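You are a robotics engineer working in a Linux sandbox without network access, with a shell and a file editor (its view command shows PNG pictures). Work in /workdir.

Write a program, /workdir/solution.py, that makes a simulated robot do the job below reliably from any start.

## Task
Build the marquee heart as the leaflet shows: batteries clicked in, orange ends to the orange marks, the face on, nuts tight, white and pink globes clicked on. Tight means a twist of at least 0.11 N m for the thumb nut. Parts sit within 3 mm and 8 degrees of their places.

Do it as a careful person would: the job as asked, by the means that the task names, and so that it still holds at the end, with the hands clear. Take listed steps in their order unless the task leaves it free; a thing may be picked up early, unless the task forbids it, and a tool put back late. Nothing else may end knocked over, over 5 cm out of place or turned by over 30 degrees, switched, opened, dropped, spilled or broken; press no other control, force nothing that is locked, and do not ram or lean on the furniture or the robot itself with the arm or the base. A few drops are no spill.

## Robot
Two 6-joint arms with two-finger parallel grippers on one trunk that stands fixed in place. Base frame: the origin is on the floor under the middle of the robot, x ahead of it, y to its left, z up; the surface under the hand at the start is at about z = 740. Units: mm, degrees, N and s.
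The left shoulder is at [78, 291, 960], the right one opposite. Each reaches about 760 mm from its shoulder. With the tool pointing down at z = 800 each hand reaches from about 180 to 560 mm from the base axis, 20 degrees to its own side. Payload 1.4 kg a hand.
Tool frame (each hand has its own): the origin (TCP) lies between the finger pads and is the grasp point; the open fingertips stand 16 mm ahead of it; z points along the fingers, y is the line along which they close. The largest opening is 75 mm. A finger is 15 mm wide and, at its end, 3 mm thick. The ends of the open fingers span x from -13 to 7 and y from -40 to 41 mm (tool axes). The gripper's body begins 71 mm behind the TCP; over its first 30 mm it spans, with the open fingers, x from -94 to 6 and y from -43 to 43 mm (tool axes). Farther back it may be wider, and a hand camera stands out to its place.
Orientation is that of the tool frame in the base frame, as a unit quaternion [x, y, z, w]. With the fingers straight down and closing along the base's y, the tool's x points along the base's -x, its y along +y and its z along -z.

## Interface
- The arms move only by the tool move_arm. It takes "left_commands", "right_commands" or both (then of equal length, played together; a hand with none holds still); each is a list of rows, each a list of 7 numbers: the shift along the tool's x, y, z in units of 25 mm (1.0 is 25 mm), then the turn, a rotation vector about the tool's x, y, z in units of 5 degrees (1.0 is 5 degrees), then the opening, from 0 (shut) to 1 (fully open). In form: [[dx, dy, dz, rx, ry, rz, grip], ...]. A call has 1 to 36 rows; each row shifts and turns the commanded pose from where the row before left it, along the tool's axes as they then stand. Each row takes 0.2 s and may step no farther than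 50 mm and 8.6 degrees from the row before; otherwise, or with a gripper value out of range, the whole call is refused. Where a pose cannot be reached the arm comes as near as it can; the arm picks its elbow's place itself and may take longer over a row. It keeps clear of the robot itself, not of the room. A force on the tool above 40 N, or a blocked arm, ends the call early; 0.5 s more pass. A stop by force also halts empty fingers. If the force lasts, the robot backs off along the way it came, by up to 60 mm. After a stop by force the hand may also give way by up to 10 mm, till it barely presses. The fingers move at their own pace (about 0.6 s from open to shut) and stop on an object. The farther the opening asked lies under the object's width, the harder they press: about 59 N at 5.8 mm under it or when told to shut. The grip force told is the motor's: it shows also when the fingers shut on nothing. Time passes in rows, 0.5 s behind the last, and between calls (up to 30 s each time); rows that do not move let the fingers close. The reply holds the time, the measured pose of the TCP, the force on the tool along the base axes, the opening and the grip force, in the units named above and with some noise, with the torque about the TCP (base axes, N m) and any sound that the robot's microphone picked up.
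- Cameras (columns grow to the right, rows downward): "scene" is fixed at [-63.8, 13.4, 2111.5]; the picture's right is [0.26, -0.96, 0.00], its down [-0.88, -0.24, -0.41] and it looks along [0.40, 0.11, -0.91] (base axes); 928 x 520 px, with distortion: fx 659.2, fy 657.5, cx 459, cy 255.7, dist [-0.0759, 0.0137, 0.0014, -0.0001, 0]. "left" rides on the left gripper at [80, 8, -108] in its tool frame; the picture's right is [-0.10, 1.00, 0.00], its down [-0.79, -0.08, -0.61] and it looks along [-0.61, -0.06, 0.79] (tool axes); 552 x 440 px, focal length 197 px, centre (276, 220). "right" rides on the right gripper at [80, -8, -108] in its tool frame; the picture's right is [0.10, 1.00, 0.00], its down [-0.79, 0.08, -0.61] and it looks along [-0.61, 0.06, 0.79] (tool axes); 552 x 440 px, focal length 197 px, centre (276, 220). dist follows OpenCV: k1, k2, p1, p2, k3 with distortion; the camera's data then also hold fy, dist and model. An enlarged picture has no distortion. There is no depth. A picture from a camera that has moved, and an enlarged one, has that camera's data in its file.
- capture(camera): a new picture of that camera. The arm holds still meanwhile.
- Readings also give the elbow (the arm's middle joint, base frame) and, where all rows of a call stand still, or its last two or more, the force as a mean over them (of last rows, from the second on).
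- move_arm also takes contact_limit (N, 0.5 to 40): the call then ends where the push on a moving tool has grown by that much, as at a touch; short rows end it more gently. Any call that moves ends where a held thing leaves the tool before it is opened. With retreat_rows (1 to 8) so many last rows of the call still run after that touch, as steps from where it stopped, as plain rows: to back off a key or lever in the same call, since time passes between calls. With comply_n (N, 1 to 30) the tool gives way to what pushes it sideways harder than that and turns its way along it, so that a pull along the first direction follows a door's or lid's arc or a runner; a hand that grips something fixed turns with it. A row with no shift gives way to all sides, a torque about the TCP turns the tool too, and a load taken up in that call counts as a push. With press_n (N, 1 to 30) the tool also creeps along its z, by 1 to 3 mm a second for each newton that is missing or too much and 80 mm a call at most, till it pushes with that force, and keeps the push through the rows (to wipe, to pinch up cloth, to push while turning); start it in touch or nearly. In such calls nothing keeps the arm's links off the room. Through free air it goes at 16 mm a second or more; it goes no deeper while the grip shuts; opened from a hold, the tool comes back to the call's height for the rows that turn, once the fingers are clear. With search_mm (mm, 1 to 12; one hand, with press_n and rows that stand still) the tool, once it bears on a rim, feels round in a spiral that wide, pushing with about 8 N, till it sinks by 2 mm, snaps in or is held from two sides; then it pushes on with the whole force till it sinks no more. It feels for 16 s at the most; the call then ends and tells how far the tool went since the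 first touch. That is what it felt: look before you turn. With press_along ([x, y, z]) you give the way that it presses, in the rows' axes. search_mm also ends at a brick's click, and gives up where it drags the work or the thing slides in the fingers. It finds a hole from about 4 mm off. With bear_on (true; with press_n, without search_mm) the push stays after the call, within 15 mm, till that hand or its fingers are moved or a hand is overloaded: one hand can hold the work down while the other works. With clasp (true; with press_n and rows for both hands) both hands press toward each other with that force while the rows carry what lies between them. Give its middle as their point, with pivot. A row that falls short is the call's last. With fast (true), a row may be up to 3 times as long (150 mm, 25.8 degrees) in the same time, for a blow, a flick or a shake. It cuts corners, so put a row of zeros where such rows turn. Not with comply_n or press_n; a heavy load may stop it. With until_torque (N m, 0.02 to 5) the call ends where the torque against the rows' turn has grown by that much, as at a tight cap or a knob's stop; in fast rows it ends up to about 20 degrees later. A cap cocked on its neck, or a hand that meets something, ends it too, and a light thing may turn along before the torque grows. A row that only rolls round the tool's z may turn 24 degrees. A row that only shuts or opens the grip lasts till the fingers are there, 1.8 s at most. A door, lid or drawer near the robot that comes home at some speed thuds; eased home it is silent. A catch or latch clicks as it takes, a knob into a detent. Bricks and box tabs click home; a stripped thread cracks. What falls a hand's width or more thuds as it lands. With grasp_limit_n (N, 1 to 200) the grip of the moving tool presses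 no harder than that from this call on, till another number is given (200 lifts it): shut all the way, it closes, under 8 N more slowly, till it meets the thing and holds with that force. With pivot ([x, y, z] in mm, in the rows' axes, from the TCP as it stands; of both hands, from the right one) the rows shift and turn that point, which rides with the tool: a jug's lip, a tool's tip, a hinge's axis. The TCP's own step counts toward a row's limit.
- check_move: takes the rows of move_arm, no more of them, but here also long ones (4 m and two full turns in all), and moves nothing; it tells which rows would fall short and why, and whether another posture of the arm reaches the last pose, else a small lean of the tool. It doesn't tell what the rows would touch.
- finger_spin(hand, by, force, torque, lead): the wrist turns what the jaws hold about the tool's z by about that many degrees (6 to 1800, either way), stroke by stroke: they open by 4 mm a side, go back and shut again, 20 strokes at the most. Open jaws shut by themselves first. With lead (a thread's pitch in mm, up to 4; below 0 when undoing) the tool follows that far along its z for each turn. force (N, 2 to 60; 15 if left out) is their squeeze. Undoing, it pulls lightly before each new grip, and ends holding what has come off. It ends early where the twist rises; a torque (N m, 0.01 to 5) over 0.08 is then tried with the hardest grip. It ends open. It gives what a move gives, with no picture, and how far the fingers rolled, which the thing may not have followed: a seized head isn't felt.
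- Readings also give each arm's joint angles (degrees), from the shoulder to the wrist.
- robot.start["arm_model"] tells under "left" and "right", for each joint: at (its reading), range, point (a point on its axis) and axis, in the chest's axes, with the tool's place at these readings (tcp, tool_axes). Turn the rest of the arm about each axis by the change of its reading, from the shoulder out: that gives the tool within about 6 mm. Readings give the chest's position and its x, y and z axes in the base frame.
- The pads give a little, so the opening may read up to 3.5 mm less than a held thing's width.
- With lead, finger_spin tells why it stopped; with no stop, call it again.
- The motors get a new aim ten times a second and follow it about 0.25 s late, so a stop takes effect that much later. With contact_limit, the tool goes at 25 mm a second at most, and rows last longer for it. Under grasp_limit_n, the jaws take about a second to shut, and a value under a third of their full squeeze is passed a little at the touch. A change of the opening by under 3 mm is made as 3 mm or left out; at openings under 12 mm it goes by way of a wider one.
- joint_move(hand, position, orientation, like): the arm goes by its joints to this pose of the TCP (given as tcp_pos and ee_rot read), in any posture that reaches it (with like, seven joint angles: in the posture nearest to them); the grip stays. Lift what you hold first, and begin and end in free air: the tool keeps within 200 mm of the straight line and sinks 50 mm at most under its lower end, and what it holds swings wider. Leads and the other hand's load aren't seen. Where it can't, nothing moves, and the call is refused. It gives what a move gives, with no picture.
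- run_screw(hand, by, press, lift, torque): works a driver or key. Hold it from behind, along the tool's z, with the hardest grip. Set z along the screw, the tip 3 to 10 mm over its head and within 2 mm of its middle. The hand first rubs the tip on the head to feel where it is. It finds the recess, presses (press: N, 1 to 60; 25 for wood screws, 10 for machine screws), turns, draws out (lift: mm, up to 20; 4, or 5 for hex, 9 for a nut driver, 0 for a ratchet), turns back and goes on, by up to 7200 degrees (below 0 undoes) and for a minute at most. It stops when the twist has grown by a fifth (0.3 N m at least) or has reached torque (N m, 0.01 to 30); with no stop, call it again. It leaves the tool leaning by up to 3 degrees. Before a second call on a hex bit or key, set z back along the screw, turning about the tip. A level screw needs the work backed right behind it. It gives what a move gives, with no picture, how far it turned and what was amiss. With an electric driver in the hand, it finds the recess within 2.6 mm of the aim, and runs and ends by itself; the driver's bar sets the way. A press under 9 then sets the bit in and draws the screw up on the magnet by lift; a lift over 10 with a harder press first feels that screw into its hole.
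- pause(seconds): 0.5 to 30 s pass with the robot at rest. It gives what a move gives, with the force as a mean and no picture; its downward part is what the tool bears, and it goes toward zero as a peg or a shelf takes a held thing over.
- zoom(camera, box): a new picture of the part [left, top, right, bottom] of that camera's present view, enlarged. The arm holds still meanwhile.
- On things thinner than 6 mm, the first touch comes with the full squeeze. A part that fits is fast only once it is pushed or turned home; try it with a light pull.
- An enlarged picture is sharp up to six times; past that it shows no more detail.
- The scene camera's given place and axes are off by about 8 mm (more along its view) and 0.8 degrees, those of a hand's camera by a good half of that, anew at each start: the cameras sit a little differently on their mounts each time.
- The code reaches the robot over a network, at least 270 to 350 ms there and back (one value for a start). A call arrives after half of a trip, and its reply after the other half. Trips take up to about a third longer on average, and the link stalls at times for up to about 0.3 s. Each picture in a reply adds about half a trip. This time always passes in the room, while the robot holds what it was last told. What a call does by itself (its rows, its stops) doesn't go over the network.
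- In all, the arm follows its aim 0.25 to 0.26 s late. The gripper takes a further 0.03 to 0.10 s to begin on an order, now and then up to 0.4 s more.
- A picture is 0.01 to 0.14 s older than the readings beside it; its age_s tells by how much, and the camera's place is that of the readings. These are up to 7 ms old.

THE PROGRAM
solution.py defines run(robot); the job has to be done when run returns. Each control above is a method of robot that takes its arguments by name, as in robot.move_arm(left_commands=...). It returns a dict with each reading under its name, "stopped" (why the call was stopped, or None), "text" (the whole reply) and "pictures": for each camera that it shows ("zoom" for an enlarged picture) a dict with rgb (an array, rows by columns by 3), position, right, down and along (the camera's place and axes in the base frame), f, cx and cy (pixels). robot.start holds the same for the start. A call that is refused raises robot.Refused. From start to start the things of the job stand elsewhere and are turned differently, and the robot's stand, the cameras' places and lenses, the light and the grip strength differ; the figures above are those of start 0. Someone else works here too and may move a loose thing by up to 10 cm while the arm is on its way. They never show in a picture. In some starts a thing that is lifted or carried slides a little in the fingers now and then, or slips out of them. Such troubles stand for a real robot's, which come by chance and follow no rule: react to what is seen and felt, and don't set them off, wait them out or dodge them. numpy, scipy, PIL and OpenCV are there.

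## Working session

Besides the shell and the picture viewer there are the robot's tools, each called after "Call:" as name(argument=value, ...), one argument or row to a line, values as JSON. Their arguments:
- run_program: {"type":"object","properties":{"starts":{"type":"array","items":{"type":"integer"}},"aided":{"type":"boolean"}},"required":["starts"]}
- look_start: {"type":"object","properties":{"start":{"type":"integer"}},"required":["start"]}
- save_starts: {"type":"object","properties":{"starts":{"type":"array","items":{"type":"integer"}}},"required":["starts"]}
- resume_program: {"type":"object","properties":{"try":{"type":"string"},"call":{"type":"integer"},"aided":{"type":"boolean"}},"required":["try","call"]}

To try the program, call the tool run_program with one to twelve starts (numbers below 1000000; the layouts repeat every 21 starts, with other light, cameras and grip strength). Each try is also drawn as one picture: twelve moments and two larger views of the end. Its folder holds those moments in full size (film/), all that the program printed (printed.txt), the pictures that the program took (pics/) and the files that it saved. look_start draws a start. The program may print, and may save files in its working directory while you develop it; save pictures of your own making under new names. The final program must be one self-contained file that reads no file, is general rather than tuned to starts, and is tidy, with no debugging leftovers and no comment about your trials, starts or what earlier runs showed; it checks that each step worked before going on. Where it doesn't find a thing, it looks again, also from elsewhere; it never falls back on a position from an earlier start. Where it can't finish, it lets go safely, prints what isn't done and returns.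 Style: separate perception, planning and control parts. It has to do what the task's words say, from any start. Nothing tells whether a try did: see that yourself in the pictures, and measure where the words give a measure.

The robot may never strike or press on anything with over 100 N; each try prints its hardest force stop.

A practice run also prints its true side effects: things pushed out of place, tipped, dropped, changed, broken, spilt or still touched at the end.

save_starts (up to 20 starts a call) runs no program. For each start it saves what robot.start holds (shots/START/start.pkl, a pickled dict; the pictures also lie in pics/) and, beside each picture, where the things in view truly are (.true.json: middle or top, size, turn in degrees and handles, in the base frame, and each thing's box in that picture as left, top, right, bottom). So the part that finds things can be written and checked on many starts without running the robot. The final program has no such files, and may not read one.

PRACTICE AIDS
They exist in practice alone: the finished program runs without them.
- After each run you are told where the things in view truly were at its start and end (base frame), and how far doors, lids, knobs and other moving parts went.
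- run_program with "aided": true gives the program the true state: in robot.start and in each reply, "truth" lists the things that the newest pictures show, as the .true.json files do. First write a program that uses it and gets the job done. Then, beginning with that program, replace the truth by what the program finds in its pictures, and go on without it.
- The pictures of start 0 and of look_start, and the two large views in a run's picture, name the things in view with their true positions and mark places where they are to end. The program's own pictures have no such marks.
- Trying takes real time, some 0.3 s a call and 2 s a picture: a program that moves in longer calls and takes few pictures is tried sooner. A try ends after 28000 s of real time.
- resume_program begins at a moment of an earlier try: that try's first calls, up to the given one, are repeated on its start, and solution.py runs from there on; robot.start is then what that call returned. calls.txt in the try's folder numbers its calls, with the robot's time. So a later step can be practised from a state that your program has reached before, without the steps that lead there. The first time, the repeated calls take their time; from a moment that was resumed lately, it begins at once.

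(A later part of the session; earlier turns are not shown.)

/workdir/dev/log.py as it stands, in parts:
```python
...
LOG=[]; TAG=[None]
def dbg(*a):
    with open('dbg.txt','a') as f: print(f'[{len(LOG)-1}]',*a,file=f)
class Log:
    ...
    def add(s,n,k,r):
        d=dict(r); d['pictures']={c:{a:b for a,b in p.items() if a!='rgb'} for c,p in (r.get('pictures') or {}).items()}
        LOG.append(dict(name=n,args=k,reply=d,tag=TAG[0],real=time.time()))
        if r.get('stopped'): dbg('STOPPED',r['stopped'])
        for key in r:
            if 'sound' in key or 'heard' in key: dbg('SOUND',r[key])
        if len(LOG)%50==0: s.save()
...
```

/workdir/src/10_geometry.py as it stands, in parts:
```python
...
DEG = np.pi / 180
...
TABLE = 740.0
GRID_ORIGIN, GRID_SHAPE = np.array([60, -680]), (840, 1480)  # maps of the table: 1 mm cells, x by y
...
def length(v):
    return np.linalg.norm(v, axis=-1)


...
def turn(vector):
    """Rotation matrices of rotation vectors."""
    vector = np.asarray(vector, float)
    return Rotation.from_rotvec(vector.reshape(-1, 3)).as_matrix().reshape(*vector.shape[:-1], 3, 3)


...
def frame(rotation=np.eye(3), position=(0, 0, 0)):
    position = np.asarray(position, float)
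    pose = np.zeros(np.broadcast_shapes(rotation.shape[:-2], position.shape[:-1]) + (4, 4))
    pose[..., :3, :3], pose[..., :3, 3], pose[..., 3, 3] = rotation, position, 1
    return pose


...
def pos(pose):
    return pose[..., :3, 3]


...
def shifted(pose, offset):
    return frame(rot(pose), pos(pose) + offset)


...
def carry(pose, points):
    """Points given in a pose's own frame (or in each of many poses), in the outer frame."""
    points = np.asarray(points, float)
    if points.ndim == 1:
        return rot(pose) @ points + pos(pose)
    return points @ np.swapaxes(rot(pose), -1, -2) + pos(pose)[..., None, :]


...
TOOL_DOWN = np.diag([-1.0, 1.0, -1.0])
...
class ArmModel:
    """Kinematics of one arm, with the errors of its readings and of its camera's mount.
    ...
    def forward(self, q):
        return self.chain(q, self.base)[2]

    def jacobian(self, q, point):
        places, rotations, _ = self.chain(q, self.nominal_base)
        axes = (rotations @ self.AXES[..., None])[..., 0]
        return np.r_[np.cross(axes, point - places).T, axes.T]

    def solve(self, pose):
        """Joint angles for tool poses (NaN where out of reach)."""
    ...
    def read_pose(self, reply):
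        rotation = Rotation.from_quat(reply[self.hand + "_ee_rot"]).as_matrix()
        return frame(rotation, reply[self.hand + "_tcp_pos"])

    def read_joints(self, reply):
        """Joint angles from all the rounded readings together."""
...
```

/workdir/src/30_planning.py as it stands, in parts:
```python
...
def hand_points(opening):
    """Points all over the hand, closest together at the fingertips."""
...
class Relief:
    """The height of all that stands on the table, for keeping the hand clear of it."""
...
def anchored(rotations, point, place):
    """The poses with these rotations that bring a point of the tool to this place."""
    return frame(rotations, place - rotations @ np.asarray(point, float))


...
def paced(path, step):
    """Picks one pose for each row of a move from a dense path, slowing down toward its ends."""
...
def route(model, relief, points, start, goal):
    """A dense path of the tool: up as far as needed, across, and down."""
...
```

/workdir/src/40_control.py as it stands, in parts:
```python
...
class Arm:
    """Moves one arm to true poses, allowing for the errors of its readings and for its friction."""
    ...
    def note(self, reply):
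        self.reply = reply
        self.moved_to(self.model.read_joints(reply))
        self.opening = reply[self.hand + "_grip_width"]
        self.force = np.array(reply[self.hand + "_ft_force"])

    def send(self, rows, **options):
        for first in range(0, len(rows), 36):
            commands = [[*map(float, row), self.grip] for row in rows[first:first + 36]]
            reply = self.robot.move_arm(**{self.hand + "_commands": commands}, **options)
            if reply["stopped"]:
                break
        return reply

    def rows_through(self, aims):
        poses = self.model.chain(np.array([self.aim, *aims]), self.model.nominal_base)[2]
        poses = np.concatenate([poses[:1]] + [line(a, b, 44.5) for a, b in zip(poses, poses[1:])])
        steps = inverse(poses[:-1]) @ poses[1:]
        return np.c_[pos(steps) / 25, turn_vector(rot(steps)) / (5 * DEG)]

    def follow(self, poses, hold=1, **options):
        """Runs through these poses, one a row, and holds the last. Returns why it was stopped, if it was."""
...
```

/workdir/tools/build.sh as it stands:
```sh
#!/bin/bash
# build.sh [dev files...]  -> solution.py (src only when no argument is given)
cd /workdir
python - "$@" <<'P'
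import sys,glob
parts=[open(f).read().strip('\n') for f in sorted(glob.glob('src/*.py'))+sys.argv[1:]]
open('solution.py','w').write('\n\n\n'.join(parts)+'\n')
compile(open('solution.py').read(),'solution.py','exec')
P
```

```bash
cd /workdir && cat runs/012_start1/dbg.txt | tr -s ' '
```

```text
[0] [400. 600. 740.]
[2] above t6.0 p [-1.74 0.03 45.62] dq [ 0.17 -3.73 -1.26 4.26 0.29 0.24] F [-1.3 0. 0.5] tau [0.39 0.01 0.26 0.31 0.16 0. ] w 22.6
[3] row 20 t7.4 p [-2.57 -0.07 24.55] dq [ 0.22 -1.91 0.25 1.02 0.24 0.31] F [1.4 1.1 0.6] tau [-0.06 -0.61 -0.71 -0.42 0.07 0.06] w 22.6
[4] row 10 t8.9 p [-2.27 0.16 14.82] dq [ 0.17 -0.89 0.59 -0.39 0.26 0.3 ] F [0.1 1. 1.3] tau [ 0.3 -0.65 -0.45 -0.08 0.21 0.06] w 22.6
[5] row 5 t10.3 p [-2.17 0.24 12.17] dq [ 0.19 -0.56 0.59 -0.7 0.29 0.3 ] F [ 0.3 -0.1 2.6] tau [-0.11 -1.17 -0.6 0.03 0.06 -0.01] w 22.4
[6] row 5 t11.8 p [-2.13 0.27 11.89] dq [ 0.2 -0.55 0.63 -0.77 0.3 0.3 ] F [-2.5 -1.7 4. ] tau [ 0.2 -1.09 0.22 0.89 0.14 -0.09] w 22.4
[7] row 5 t13.3 p [-2.16 0.25 11.7 ] dq [ 0.2 -0.53 0.62 -0.79 0.29 0.3 ] F [-1.5 -2.1 6.5] tau [-0.24 -2.3 -0.48 0.82 0.07 -0.11] w 22.4
[8] row 5 t14.8 p [-2.22 0.28 11.17] dq [ 0.18 -0.45 0.59 -0.83 0.32 0.3 ] F [-2. -2.1 7.2] tau [-0.14 -2.48 -0.45 0.99 0.14 -0.06] w 22.4
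[9] row 5 t16.2 p [-2.19 0.41 10.93] dq [ 0.14 -0.42 0.6 -0.88 0.36 0.23] F [-1.4 -1.9 9. ] tau [-0.25 -3.37 -1. 0.91 0.17 -0.05] w 22.4
[10] row 5 t17.7 p [-2.2 0.4 10.68] dq [ 0.16 -0.39 0.6 -0.91 0.35 0.24] F [-2.6 -1.5 10.2] tau [ 0.21 -3.75 -1.02 1.11 0.36 0. ] w 22.3
[11] row -10 t19.1 p [-2.16 0.54 10.96] dq [ 0.17 -0.44 0.59 -0.87 0.4 0.18] F [-0.7 -1.4 7.8] tau [-0.24 -3.12 -1.14 0.57 0.11 -0.08] w 22.3
[12] row -10 t20.6 p [-2.07 0.64 11.89] dq [ 0.15 -0.57 0.62 -0.81 0.38 0.23] F [ 0.3 -0.6 5.8] tau [-0.31 -2.51 -1.15 0.2 0.07 -0. ] w 22.4
[13] row -10 t22.0 p [-2.41 0.38 12.36] dq [ 0.16 -0.61 0.59 -0.65 0.34 0.23] F [1.3 0.6 2. ] tau [-0.18 -1.2 -0.92 -0.32 0.01 0.02] w 22.4
[14] press 8 t24.1 p [-2.35 0.42 11.34] dq [ 0.16 -0.44 0.54 -0.77 0.39 0.23] F [ 0.2 -1. 6.9] tau [-0.41 -2.86 -1.21 0.37 0.06 -0.03] w 22.4
[14] {'left_mean force': [0.64, 0.15, 5.59], 'right_mean force': [0.24, -0.08, 0.24], "left joints allow a turn about the tool's z of": [80.0, -160.0]}
[15] zero t25.3 p [-2.32 0.44 11.36] dq [ 0.16 -0.45 0.54 -0.76 0.39 0.23] F [-0.3 -0.2 7.1] tau [ 0. -2.98 -1.29 0.35 0.22 0.02] w 22.4
[16] row -5 t26.6 p [-2.38 0.43 11.76] dq [ 0.16 -0.55 0.64 -0.79 0.41 0.24] F [-0.3 -0.1 4.9] tau [ 0.02 -2.05 -0.88 0.24 0.2 0.04] w 22.4
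[17] row -5 t27.8 p [-2.26 0.52 11.92] dq [ 0.14 -0.57 0.6 -0.78 0.39 0.22] F [0.4 0.1 3.6] tau [-0.06 -1.63 -0.85 0.03 0.11 -0.02] w 22.4
[18] row -5 t29.1 p [-2.25 0.53 12.24] dq [ 0.14 -0.59 0.56 -0.68 0.39 0.22] F [1.8 1.3 1.4] tau [-0.15 -1.09 -1.06 -0.53 0.09 0.11] w 22.4
[19] press 25 t31.2 p [-2.85 1.37 10.18] dq [ 0.12 -0.29 0.59 -1. 0.8 0.06] F [-4. -5.7 13.4] tau [-0.76 -4.39 -0.44 2.1 0.1 -0.2 ] w 22.3
[19] {'left_mean force': [-1.9, -1.91, 8.87], 'right_mean force': [0.14, 0.04, 0.06], "left joints allow a turn about the tool's z of": [80.0, -160.0]}
[20] zero t32.4 p [-2.89 1.43 10.19] dq [ 0.1 -0.3 0.59 -1.01 0.83 -0. ] F [-3. -3.9 13.4] tau [-0.45 -4.8 -1.1 1.62 0.27 -0.12] w 22.3
[21] row -5 t33.7 p [-2.98 1.42 10.37] dq [ 0.07 -0.32 0.54 -0.91 0.85 -0.02] F [-2.5 -2.8 11.3] tau [-0.16 -4.09 -1.01 1.31 0.28 -0.14] w 22.3
[22] row -5 t35.0 p [-2.99 1.44 10.53] dq [ 0.08 -0.34 0.56 -0.89 0.86 -0.01] F [-1.6 -2.5 9.8] tau [-0.35 -3.59 -0.97 1.08 0.22 -0.11] w 22.3
[23] row -5 t36.2 p [-3.05 1.38 10.7 ] dq [ 0.07 -0.36 0.55 -0.86 0.85 -0.02] F [-2.9 -2.4 8.2] tau [ 0.02 -2.8 -0.42 1.17 0.29 -0.05] w 22.4
[24] STOPPED stopped in row 5 (left hand): the force on the tool changed by as much as was asked; the commanded pose now lies on the row's line, as far along as the tool got
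[24] contact t38.0 p [-5.76 0.46 12.27] dq [-0.03 -0.42 0.43 0. 1.21 -0.11] F [ 0.6 -0.1 0.4] tau [-0.19 -0.22 -0.18 -0.05 -0.03 -0.02] w 22.4
[25] row -5 t39.3 p [-5.48 0.67 12.97] dq [-0.04 -0.54 0.5 -0.1 1.2 -0.12] F [2.7 2.4 0. ] tau [ 0. -0.7 -1.16 -0.84 0.08 0.1 ] w 22.6
[26] row -5 t40.6 p [-6.04 -0.13 13.4 ] dq [-0.09 -0.56 0.47 0.22 1.22 -0.09] F [-0.2 -0.2 -1.5] tau [ 0. 0.66 0.35 -0.02 0.01 -0.02] w 22.6
[27] row -5 t41.8 p [-7.4 -1.19 16.11] dq [ 0.01 -0.82 0.39 0.97 1.16 -0.11] F [ 1.1 0. -1.4] tau [-0.29 0.39 -0.04 -0.3 -0.11 -0.04] w 22.6
[28] row -30 t43.1 p [-5.88 -0.52 47.49] dq [-0.14 -3.68 -1.61 5.51 1.23 -0.11] F [-0.8 -0.4 -0.4] tau [ 0.11 0.28 0.32 0.16 0.04 -0.02] w 22.6
[30] above t47.0 p [-5.31 0.25 46.24] dq [-0.11 -4.24 -1.71 5.02 0.02 -0.24] F [0. 0.4 1.1] tau [ 0.13 -0.48 -0.34 -0.06 0.03 0.01] w 22.6
[31] row 20 t48.4 p [-5.42 0.14 25.9 ] dq [-0.11 -1.95 -0.56 1.54 -0.02 -0.25] F [-0.1 0. 1.6] tau [ 0.03 -0.66 -0.35 -0.02 0.01 0. ] w 22.6
[32] row 10 t49.9 p [-6.25 -0.7 15.22] dq [-0.13 -0.79 0.15 -0.25 -0.02 -0.25] F [-0.7 -0.2 0.7] tau [ 0.15 -0.15 0.1 0.15 0.08 -0.01] w 22.6
[33] row 5 t51.4 p [-6.18 -0.64 14.03] dq [-0.12 -0.65 0.22 -0.49 -0.01 -0.24] F [-0.7 0.4 3.4] tau [ 0.3 -1.34 -0.65 0.02 0.14 0.05] w 22.4
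[34] row 5 t52.8 p [-6.21 -0.62 13.2 ] dq [-0.04 -0.51 0.16 -0.53 -0.07 -0.17] F [-2. 0. 5.6] tau [ 0.6 -2.03 -0.7 0.26 0.22 -0. ] w 22.4
[35] row 5 t54.3 p [-6.06 -0.55 13.06] dq [-0.05 -0.48 0.14 -0.58 -0.01 -0.28] F [-2.6 -1.6 8.8] tau [ 0.23 -3.08 -0.86 0.54 0.11 -0.05] w 22.3
[36] row 5 t55.7 p [-5.86 -0.53 12.81] dq [-0.06 -0.44 0.16 -0.69 -0. -0.5 ] F [-3.6 -2.7 10.3] tau [ 0.16 -3.45 -0.67 0.83 0.03 -0.1 ] w 22.3
[37] row 5 t57.3 p [-5.93 -0.6 12.43] dq [-0.06 -0.41 0.21 -0.76 -0. -0.5 ] F [-4.8 -4.3 12.4] tau [-0.05 -3.99 -0.45 1.2 -0.01 -0.12] w 22.2
[38] row 5 t58.8 p [-6. -0.61 11.99] dq [-0.08 -0.34 0.17 -0.78 0.04 -0.55] F [-6.2 -5. 14.5] tau [ 0.14 -4.6 -0.38 1.49 0.04 -0.15] w 22.2
[39] row -10 t60.3 p [-5.96 -0.56 12.51] dq [-0.06 -0.43 0.17 -0.7 -0.01 -0.55] F [-4. -2.9 11.3] tau [ 0.21 -3.88 -0.84 0.81 0.09 -0.07] w 22.2
[40] row -10 t61.7 p [-5.91 -0.52 13.15] dq [-0.04 -0.49 0.09 -0.54 -0. -0.54] F [-3. -1.8 5.9] tau [ 0.32 -1.91 -0.16 0.58 0.16 -0.06] w 22.3
[41] row -10 t63.2 p [-5.82 -0.43 14.02] dq [-0.09 -0.62 0.13 -0.49 0.04 -0.56] F [0.3 0.7 3. ] tau [ 0.17 -1.5 -1.06 -0.33 0.05 0.03] w 22.4
[42] press 8 t65.3 p [-6.03 -0.62 13.01] dq [-0.05 -0.46 0.1 -0.58 -0.01 -0.55] F [-1.1 -1.5 7.4] tau [-0.14 -2.79 -1.05 0.23 -0.05 -0.08] w 22.3
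[42] {'left_mean force': [-2.31, -1.51, 6.19], 'right_mean force': [0.09, -0.2, -0.01], "left joints allow a turn about the tool's z of": [70.0, -160.0]}
[43] zero t66.6 p [-5.99 -0.58 13.02] dq [-0.05 -0.45 0.1 -0.58 -0.02 -0.55] F [-2.7 -1.3 8.1] tau [ 0.38 -2.88 -0.81 0.47 0.11 -0.06] w 22.3
[44] row -5 t67.9 p [-5.95 -0.55 13.13] dq [-0.04 -0.49 0.1 -0.56 -0.01 -0.54] F [-1.2 -1.3 5.9] tau [-0.08 -2.19 -0.74 0.23 -0.01 -0.02] w 22.3
[45] row -5 t69.3 p [-5.89 -0.51 13.39] dq [-0.02 -0.5 0.05 -0.48 -0. -0.59] F [-0.4 0.1 4.6] tau [ 0.12 -1.97 -1.05 -0.12 0.05 0.05] w 22.4
[46] row -5 t70.6 p [-5.92 -0.48 14.14] dq [-0.11 -0.64 0.14 -0.49 0.06 -0.62] F [0.1 0. 3.6] tau [-0.01 -1.62 -0.95 -0.19 -0.03 -0. ] w 22.4
[47] press 25 t72.6 p [-5.87 -0.38 11.59] dq [-0.08 -0.21 0.03 -0.75 0.11 -0.76] F [-7.2 -5.7 17.5] tau [ 0.28 -5.68 -0.67 1.65 0.02 -0.25] w 22.1
[47] {'left_mean force': [-3.97, -2.77, 11.37], 'right_mean force': [-0.2, 0.05, 0.11], "left joints allow a turn about the tool's z of": [70.0, -160.0]}
[48] zero t73.9 p [-5.85 -0.36 11.59] dq [-0.07 -0.21 0.02 -0.73 0.07 -0.76] F [-7.1 -6.1 16.2] tau [ 0.07 -5.06 -0.26 1.76 0.03 -0.21] w 22.1
[49] row -5 t75.2 p [-5.81 -0.36 11.77] dq [-0.07 -0.23 -0.03 -0.65 0.07 -0.81] F [-5.7 -4.6 15.9] tau [ 0.17 -5.38 -1.02 1.25 0.06 -0.16] w 22.1
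[50] row -5 t76.4 p [-5.82 -0.42 12.34] dq [-0.08 -0.34 0.06 -0.65 0.09 -0.87] F [-4.7 -4.4 14.3] tau [-0.03 -4.87 -0.97 1.08 0.02 -0.17] w 22.2
[51] row -5 t77.7 p [-5.89 -0.47 12.75] dq [-0.01 -0.41 0.06 -0.58 0.03 -0.84] F [-3. -3. 11.4] tau [-0.06 -4.07 -1.12 0.65 -0.01 -0.13] w 22.2
[52] STOPPED stopped in row 4 (left hand): the force on the tool changed by as much as was asked; the commanded pose now lies on the row's line, as far along as the tool got
[52] contact t79.3 p [-9.57 -3.8 14.17] dq [-0.03 -0.52 -0.3 1.27 0.06 -0.67] F [2.9 2.7 3.4] tau [ 0.02 -2.2 -2.28 -1.02 0.04 0.14] w 22.3
[53] row -5 t80.6 p [-9.65 -3.99 14.84] dq [-0.14 -0.69 -0.14 1.2 0.09 -0.66] F [ 2.6 3.5 -0.2] tau [ 0.39 -0.72 -1.54 -0.98 0.16 0.15] w 22.4
[54] row -5 t81.8 p [-9.17 -3.7 15.72] dq [-0.16 -0.79 -0.19 1.23 0.08 -0.68] F [ 2.5 1.9 -0.9] tau [-0.11 -0.25 -0.99 -0.75 -0.02 0.09] w 22.6
[55] row -5 t83.1 p [-10.9 -5.17 19.51] dq [-0.1 -1.29 -0.34 2.45 0.01 -0.47] F [ 1.3 1.2 -1.9] tau [ 0.05 0.43 -0.26 -0.42 0.08 0.04] w 22.6
[56] row -30 t84.4 p [-9.83 -4.15 50.22] dq [-0.12 -4.79 -1.97 7.27 0.05 -0.45] F [-1.9 -2.2 -1.5] tau [-0.14 1.08 1.38 0.71 -0.02 -0.1 ] w 22.6
```

```bash
cd /workdir && cat > /tmp/a.py <<'P'
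exec(open('/workdir/dev/load.py').read())
for r in ('012_start1','012_start4'):
    log=pickle.load(open(f'/workdir/runs/{r}/log.pkl','rb')); st=log[0]['reply']; h='left'; m=ArmModel(h,st)
    segs=[]; cur=None
    for e in log[1:]:
        if 'move' in e: cur=[]; segs.append(cur); T=m.forward(e['move']['aim']); continue
        if 'press_n' in e['args']: cur=None
        if cur is None: continue
        for row in e['args'][h+'_commands']: T=T@frame(turn(np.array(row[3:6])*5*DEG),np.array(row[:3])*25)
        q=m.read_joints(e['reply']); P=m.read_pose(e['reply']); Jm=m.jacobian(q,pos(P))
        tau=Jm[:3].T@np.array(e['reply'].get(h+'_mean force',e['reply'][h+'_ft_force']))/1000+Jm[3:].T@np.array(e['reply'][h+'_wrist_torque'])
        cur.append((m.solve(T)-q,tau))
    for s in segs:
        if s:
            D,TAU=(np.array(c) for c in zip(*s)); print(r,'kp',np.array([-np.polyfit(D[:,j],TAU[:,j],1)[0] for j in range(6)]),'range deg',np.ptp(D,axis=0)/DEG)
P
python /tmp/a.py
```

```text
012_start1 kp [139.48  64.01  33.26  21.83  28.25 -10.92] range deg [0.07 3.13 0.78 3.77 0.16 0.13]
012_start1 kp [35.04 67.03 47.45 19.34  2.22  7.23] range deg [0.09 3.76 0.54 4.3  0.11 0.39]
012_start4 kp [-32.6   54.53  65.99  18.49 -93.23  -9.76] range deg [0.15 3.96 1.23 4.95 0.04 0.12]
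012_start4 kp [   9.91   62.06   29.     15.6  -243.84  -49.35] range deg [0.15 5.26 0.73 5.86 0.03 0.09]
```

```bash
cd /workdir && cat > dev/e7.py <<'P'
def main(robot):
    A=Arm(robot,'left'); m=A.model; T=robot.start['truth']
    relief=Relief(np.full(GRID_SHAPE,40,np.uint8),[]); pts=hand_points(75)
    def go(P): A.follow(paced(route(m,relief,pts,A.pose,P),40))
    K=np.array([62,62,62,19,15,15.])
    def push(w,n=2):
        Jm=m.jacobian(A.q,carry(A.pose,np.array([0,0,16.]))); tau=Jm.T@(np.array(w)*[1e-3,1e-3,1e-3,1,1,1])
        aim=A.q+tau/K; r=A.send(np.r_[A.rows_through(np.linspace(A.aim,aim,n+1)[1:]),np.zeros((6,6))]); A.aim=aim; A.note(r)
        r2=A.send(np.zeros((8,6))); A.note(r2); F=np.array(r2['left_mean force'])
        LOG[-1]['k']=(aim-A.q,Jm[:3].T@F/1000+Jm[3:].T@(np.add(r['left_wrist_torque'],r2['left_wrist_torque'])/2),F)
        dbg(w,'p',pos(A.pose)-spot,'dq',(A.q-q0)/DEG,'F',F,'M',r2['left_wrist_torque'])
        return r['stopped']
    for xs in ((400,440),(300,)):
        cands=[np.array([x,y,TABLE]) for x in xs for y in range(200,620,20)]
        spot=max(cands,key=lambda c:min(min(length(c-t['centre'])-t['size'][0]/2 for t in T),60)-abs(c[1]-300)*.01); dbg(spot)
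        P=anchored(TOOL_DOWN,(0,0,16),spot); A.grip=0.8
        go(shifted(P,60*Z)); A.follow([shifted(P,z*Z) for z in (45,35,25,15,10,5,0,-5,-10)]); q0=A.q
        push([0,0,-8,0,0,0]); push([0,0,-16,0,0,0])
        for w in ([3,0,-16,0,0,0],[-3,0,-16,0,0,0],[0,3,-16,0,0,0],[0,-3,-16,0,0,0],[0,0,-16,.3,0,0],[0,0,-16,-.3,0,0],[0,0,-16,0,0,.15],[0,0,-16,0,0,-.15],[0,0,-24,0,0,0],[0,0,-30,0,0,0],[0,0,-35,0,0,0]):
            if push(w): A.aim=A.q; break
        push([0,0,0,0,0,0],5); A.follow([shifted(P,z*Z) for z in (0,10,30,60)]); dbg('miss',LOG[-1]['move']['miss'])
P
tools/build.sh dev/log.py dev/e7.py
```

```text
(no output)
```

Call:
run_program(
  starts=[1,22],
  aided=true,
)

```text
start 1: the program ran to its end; ended at 154 s after 62 calls; force stops 2, the hardest at 42 N; side effects: none; picture: runs/013_start1/film.png
truly, at the start (base frame, mm): heart back box middle [377.0, 100.0, 758.0], turned -5.0 degrees; red heart face middle [492.0, 399.0, 749.0], turned 161.0 degrees; white globe middle [595.0, -119.0, 751.0], turned 96.0 degrees; pink globe middle [455.0, -357.0, 752.0], turned 79.0 degrees; white globe middle [527.0, -346.0, 752.0], turned -124.0 degrees; pink globe middle [648.0, -259.0, 752.0], turned -157.0 degrees; white globe middle [676.0, -139.0, 752.0], turned -144.0 degrees; pink globe middle [282.0, -201.0, 752.0], turned -35.0 degrees; white globe middle [279.0, -285.0, 752.0], turned -104.0 degrees; pink globe middle [567.0, 75.0, 752.0], turned 68.0 degrees; white globe middle [356.0, -374.0, 752.0], turned -160.0 degrees; pink globe middle [650.0, -200.0, 752.0], turned -178.0 degrees; white globe middle [413.0, -78.0, 752.0], turned -12.0 degrees; pink globe middle [363.0, -268.0, 760.0], turned 39.0 degrees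; battery middle [336.0, -81.0, 755.0], turned 0.0 degrees; battery middle [336.0, -125.0, 755.0], turned 0.0 degrees
truly, at the end (base frame, mm): heart back box middle [377.0, 100.0, 758.0], turned -5.0 degrees; red heart face middle [492.0, 399.0, 749.0], turned 161.0 degrees; white globe middle [595.0, -119.0, 751.0], turned 96.0 degrees; pink globe middle [455.0, -357.0, 752.0], turned 79.0 degrees; white globe middle [527.0, -346.0, 752.0], turned -124.0 degrees; pink globe middle [648.0, -259.0, 752.0], turned -157.0 degrees; white globe middle [676.0, -139.0, 752.0], turned -144.0 degrees; pink globe middle [282.0, -201.0, 752.0], turned -35.0 degrees; white globe middle [279.0, -285.0, 752.0], turned -104.0 degrees; pink globe middle [567.0, 75.0, 752.0], turned 68.0 degrees; white globe middle [356.0, -374.0, 752.0], turned -160.0 degrees; pink globe middle [650.0, -200.0, 752.0], turned -178.0 degrees; white globe middle [413.0, -78.0, 752.0], turned -12.0 degrees; pink globe middle [363.0, -268.0, 760.0], turned 39.0 degrees; battery middle [336.0, -81.0, 755.0], turned 0.0 degrees; battery middle [336.0, -125.0, 755.0], turned 0.0 degrees

start 22: the program ran to its end; ended at 151 s after 62 calls; force stops 2, the hardest at 41 N; side effects: none; picture: runs/013_start22/film.png
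truly, at the start (base frame, mm): heart back box middle [377.0, 100.0, 758.0], turned -5.0 degrees; red heart face middle [492.0, 399.0, 749.0], turned 161.0 degrees; white globe middle [595.0, -119.0, 751.0], turned 96.0 degrees; pink globe middle [455.0, -357.0, 752.0], turned 79.0 degrees; white globe middle [527.0, -346.0, 752.0], turned -124.0 degrees; pink globe middle [648.0, -259.0, 752.0], turned -157.0 degrees; white globe middle [676.0, -139.0, 752.0], turned -144.0 degrees; pink globe middle [282.0, -201.0, 752.0], turned -35.0 degrees; white globe middle [279.0, -285.0, 752.0], turned -104.0 degrees; pink globe middle [567.0, 75.0, 752.0], turned 68.0 degrees; white globe middle [356.0, -374.0, 752.0], turned -160.0 degrees; pink globe middle [650.0, -200.0, 752.0], turned -178.0 degrees; white globe middle [413.0, -78.0, 752.0], turned -12.0 degrees; pink globe middle [363.0, -268.0, 760.0], turned 39.0 degrees; battery middle [336.0, -81.0, 755.0], turned 0.0 degrees; battery middle [336.0, -125.0, 755.0], turned 0.0 degrees
truly, at the end (base frame, mm): heart back box middle [377.0, 100.0, 758.0], turned -5.0 degrees; red heart face middle [492.0, 399.0, 749.0], turned 161.0 degrees; white globe middle [595.0, -119.0, 751.0], turned 96.0 degrees; pink globe middle [455.0, -357.0, 752.0], turned 79.0 degrees; white globe middle [527.0, -346.0, 752.0], turned -124.0 degrees; pink globe middle [648.0, -259.0, 752.0], turned -157.0 degrees; white globe middle [676.0, -139.0, 752.0], turned -144.0 degrees; pink globe middle [282.0, -201.0, 752.0], turned -35.0 degrees; white globe middle [279.0, -285.0, 752.0], turned -104.0 degrees; pink globe middle [567.0, 75.0, 752.0], turned 68.0 degrees; white globe middle [356.0, -374.0, 752.0], turned -160.0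 degrees; pink globe middle [650.0, -200.0, 752.0], turned -178.0 degrees; white globe middle [413.0, -78.0, 752.0], turned -12.0 degrees; pink globe middle [363.0, -268.0, 760.0], turned 39.0 degrees; battery middle [336.0, -81.0, 755.0], turned 0.0 degrees; battery middle [336.0, -125.0, 755.0], turned 0.0 degrees
```

```bash
cd /workdir && cat runs/013_start1/dbg.txt | tr -s ' '; cat > /tmp/a.py <<'P'
exec(open('/workdir/dev/load.py').read())
for r in ('013_start1','013_start22'):
    log=pickle.load(open(f'/workdir/runs/{r}/log.pkl','rb')); segs=[]
    for e in log[1:]:
        if 'move' in e: cur=[]; segs.append(cur)
        if 'k' in e: cur.append(e['k'])
    for s in segs:
        if s:
            D,TAU,F=(np.array(c) for c in zip(*s)); print(r,'kp',np.array([-np.polyfit(D[:,j],TAU[:,j],1)[0] for j in range(6)]),'range deg',np.ptp(D,axis=0)/DEG,F[-2])
P
python /tmp/a.py
```

```text
[0] [400. 560. 740.]
[4] [0, 0, -8, 0, 0, 0] p [-2.28 0.34 10.76] dq [-0.12 0.28 -0.12 0.04 0.38 -0.11] F [-2.13 -1.99 9.79] M [0.22, 0.01, 0.0]
[6] [0, 0, -16, 0, 0, 0] p [-3.38 0.82 9.03] dq [-0.25 0.58 -0.19 0.02 0.73 -0.11] F [ 0.01 -0.69 19.82] M [-0.05, 0.0, 0.05]
[8] [3, 0, -16, 0, 0, 0] p [-1.18 -0.71 9.02] dq [-0.6 0.79 -0.6 0.26 0.77 -0.19] F [-0.91 0.54 19.26] M [-0.16, 0.07, 0.07]
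[10] [-3, 0, -16, 0, 0, 0] p [-4.23 -1.18 7.85] dq [-0.25 0.93 -0.42 0.57 0.98 -0.23] F [ 4. 1.25 21.41] M [-0.34, -0.02, 0.04]
[12] [0, 3, -16, 0, 0, 0] p [-2.76 1.04 9.22] dq [-0.2 1.09 -1.14 0.87 1.19 -0.15] F [ 1.6 -2.56 19.73] M [0.14, -0.16, 0.05]
[14] [0, -3, -16, 0, 0, 0] p [-2.19 -1.1 8.45] dq [-0.69 1.37 -1.44 1.25 1.01 -0.39] F [-0.99 0.3 21.28] M [0.14, -0.27, 0.05]
[16] [0, 0, -16, 0.3, 0, 0] p [-2.01 -0.14 9.02] dq [-0.58 1.48 -1.77 1.49 1.34 -0.32] F [-1.48 -1.28 19.88] M [-0.07, -0.26, 0.06]
[18] [0, 0, -16, -0.3, 0, 0] p [-2.21 -0.16 8.6 ] dq [-0.57 1.87 -2.37 2.08 1.37 -0.33] F [-1.07 -1.04 20.39] M [0.2, -0.25, 0.1]
[20] [0, 0, -16, 0, 0, 0.15] p [-2.22 0.2 8.84] dq [-0.56 1.96 -2.58 2.26 1.5 -0.43] F [-0.86 -0.72 20.38] M [-0.02, -0.22, -0.04]
[22] [0, 0, -16, 0, 0, -0.15] p [-2.13 0.14 8.85] dq [-0.71 1.94 -2.56 2.25 1.51 -0.33] F [ 0.98 0.38 20.59] M [-0.14, -0.16, 0.13]
[24] [0, 0, -24, 0, 0, 0] p [-4.29 -1.4 5.88] dq [-0.76 2.63 -2.97 2.89 1.62 -0.41] F [ 0.1 -0.28 28.73] M [-0.02, -0.37, 0.07]
[26] [0, 0, -30, 0, 0, 0] p [-6.08 -2.48 1.46] dq [-0.83 3.54 -3.46 3.3 1.85 -0.56] F [-0.17 -0.25 34.86] M [-0.05, -0.44, 0.05]
[27] STOPPED stopped in row 3 (left hand): the force on the tool passed its limit at 41 N (the readings are from after the stop); the commanded pose is now the measured one
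[28] [0, 0, -35, 0, 0, 0] p [-6.68 -0.71 12.21] dq [-0.92 2.67 -4.33 5.19 2.7 -0.73] F [-0.45 -0.65 4.41] M [0.15, -0.06, 0.01]
[30] [0, 0, 0, 0, 0, 0] p [-6.68 -0.71 12.21] dq [-0.92 2.67 -4.33 5.19 2.7 -0.73] F [-0.53 -0.59 4.34] M [0.15, 0.0, -0.02]
[31] miss [ -0.27 -0.68 -10.92 -0. -0.01 0. ]
[31] [300. 300. 740.]
[35] [0, 0, -8, 0, 0, 0] p [-1.91 -2.52 13.08] dq [-0.22 0.1 -0.17 0.23 0.12 -0.22] F [ 0.14 0.03 14.18] M [0.34, -0.02, -0.03]
[37] [0, 0, -16, 0, 0, 0] p [-2.17 -1.93 12.1 ] dq [-0.33 0.51 -0.42 0.41 0.53 -0.38] F [-0.3 -0.79 22.16] M [0.56, -0.11, -0.05]
[39] [3, 0, -16, 0, 0, 0] p [-1.27 -2.18 12.06] dq [-0.61 0.73 -0.78 0.66 0.91 -0.61] F [-1.17 -0.12 20.05] M [0.29, -0.08, -0.02]
[41] [-3, 0, -16, 0, 0, 0] p [-4.83 -2.63 11.33] dq [-0.71 1.02 -0.71 1.18 0.82 -0.71] F [ 1.96 0.76 25.17] M [0.06, -0.31, 0.01]
[43] [0, 3, -16, 0, 0, 0] p [-2.11 -1.79 12.03] dq [-0.5 1.18 -1.33 1.5 1.19 -0.6 ] F [-0.22 -0.83 23.26] M [0.03, -0.22, 0.04]
[45] [0, -3, -16, 0, 0, 0] p [-1.68 -3.31 12.1 ] dq [-0.85 1.24 -1.47 1.6 0.79 -0.78] F [-0.21 3.4 22.76] M [-0.06, -0.24, 0.08]
[47] [0, 0, -16, 0.3, 0, 0] p [-1.62 -3.12 12.09] dq [-0.73 1.49 -1.81 2. 0.96 -0.73] F [-0.1 0.89 22.67] M [-0.16, -0.19, 0.04]
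[49] [0, 0, -16, -0.3, 0, 0] p [-1.47 -3.34 11.97] dq [-0.71 1.72 -2.1 2.3 0.75 -0.67] F [ 0.76 1.06 23.56] M [0.11, -0.21, 0.03]
[51] [0, 0, -16, 0, 0, 0.15] p [-1.39 -3.35 12.15] dq [-0.72 2.02 -2.57 2.9 0.85 -0.67] F [-0.11 1.32 23.19] M [-0.05, -0.22, -0.08]
[53] [0, 0, -16, 0, 0, -0.15] p [-1.35 -3.31 12.18] dq [-0.74 2.32 -2.99 3.41 0.85 -0.63] F [-0.18 1.43 22.84] M [-0.08, -0.22, 0.14]
[55] [0, 0, -24, 0, 0, 0] p [-2.84 -3.28 11.16] dq [-0.71 2.95 -3.44 4.07 0.83 -0.62] F [ 0.38 1.2 29.93] M [0.0, -0.28, 0.06]
[57] [0, 0, -30, 0, 0, 0] p [-5.86 -3.21 8.8 ] dq [-0.79 3.81 -3.7 4.53 0.85 -0.64] F [ 0.9 1.57 34.78] M [-0.14, -0.37, 0.06]
[58] STOPPED stopped in row 3 (left hand): the force on the tool passed its limit at 42 N (the readings are from after the stop); the commanded pose is now the measured one
[59] [0, 0, -35, 0, 0, 0] p [-12.5 -2.83 13.72] dq [-0.61 3.45 -4.07 7.18 0.95 -0.52] F [-0.83 0.66 4.82] M [-0.12, -0.05, 0.05]
[61] [0, 0, 0, 0, 0, 0] p [-12.5 -2.83 13.72] dq [-0.61 3.45 -4.07 7.18 0.95 -0.52] F [-0.57 0.53 4.57] M [-0.12, -0.02, 0.0]
[62] miss [ 5.72 -0.28 -2.89 0. -0.04 0. ]
013_start1 kp [73.62 17.99 24.47  2.69  5.13  7.4 ] range deg [ 1.32 13.79  6.51  7.26  5.04  0.94] [-0.45 -0.65  4.41]
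013_start1 kp [63.4  13.47 36.74  2.69 11.74  8.42] range deg [0.74 7.25 3.07 9.58 3.45 1.1 ] [-0.83  0.66  4.82]
013_start22 kp [74.29 17.5  29.41  6.3   4.89  7.42] range deg [ 1.51 13.95  6.31  6.81  5.01  1.02] [-0.34 -0.28  4.29]
013_start22 kp [81.57 17.14 28.29  2.88 11.62  8.99] range deg [0.84 6.92 3.51 9.72 3.5  1.04] [-0.65  0.68  4.77]
```

```bash
cd /workdir && cat > /tmp/a.py <<'P'
exec(open('/workdir/dev/load.py').read())
for r in ('013_start1','013_start22'):
    log=pickle.load(open(f'/workdir/runs/{r}/log.pkl','rb')); segs=[]
    for e in log[1:]:
        if 'move' in e: cur=[]; segs.append(cur)
        if 'k' in e: cur.append(e['k'])
    for s in segs:
        if s:
            D,TAU,F=(np.array(c) for c in zip(*s[:-1])); fits=np.array([-np.polyfit(D[:,j],TAU[:,j],1) for j in range(6)]); print(r,'kp',fits[:,0],'off',fits[:,1])
P
python /tmp/a.py
```

```text
013_start1 kp [73.86  0.43 10.35  1.56  5.04  7.35] off [ 0.01  8.12  3.07 -0.7  -0.23  0.06]
013_start1 kp [ 64.11 -12.05  19.04   1.67  11.53   8.41] off [-0.26  5.76  1.74 -0.87 -0.2  -0.03]
013_start22 kp [74.69 -0.47 17.41  5.43  4.52  7.43] off [-0.21  8.34  2.77 -0.51 -0.29  0.02]
013_start22 kp [81.85 -6.44 10.43  1.8  11.48  9.  ] off [-0.2   5.22  1.89 -0.85 -0.2  -0.03]
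```

```bash
cd /workdir && sed -i 's/s\[:-1\]/s[:-2]/' /tmp/a.py && python /tmp/a.py
```

```text
013_start1 kp [73.91 82.15 71.05  9.44 11.68  7.72] off [ 0.01 -0.07 -0.03 -0.42 -0.04  0.07]
013_start1 kp [73.29 79.72 60.41 10.48 11.71  8.73] off [-0.3   1.03  0.63 -0.44 -0.21 -0.03]
013_start22 kp [74.55 82.09 79.74 18.18 10.59  7.54] off [-0.23 -0.   -0.32 -0.07 -0.11  0.02]
013_start22 kp [89.74 72.52 74.03 12.3  11.69  9.11] off [-0.23  1.16  0.07 -0.33 -0.22 -0.03]
```

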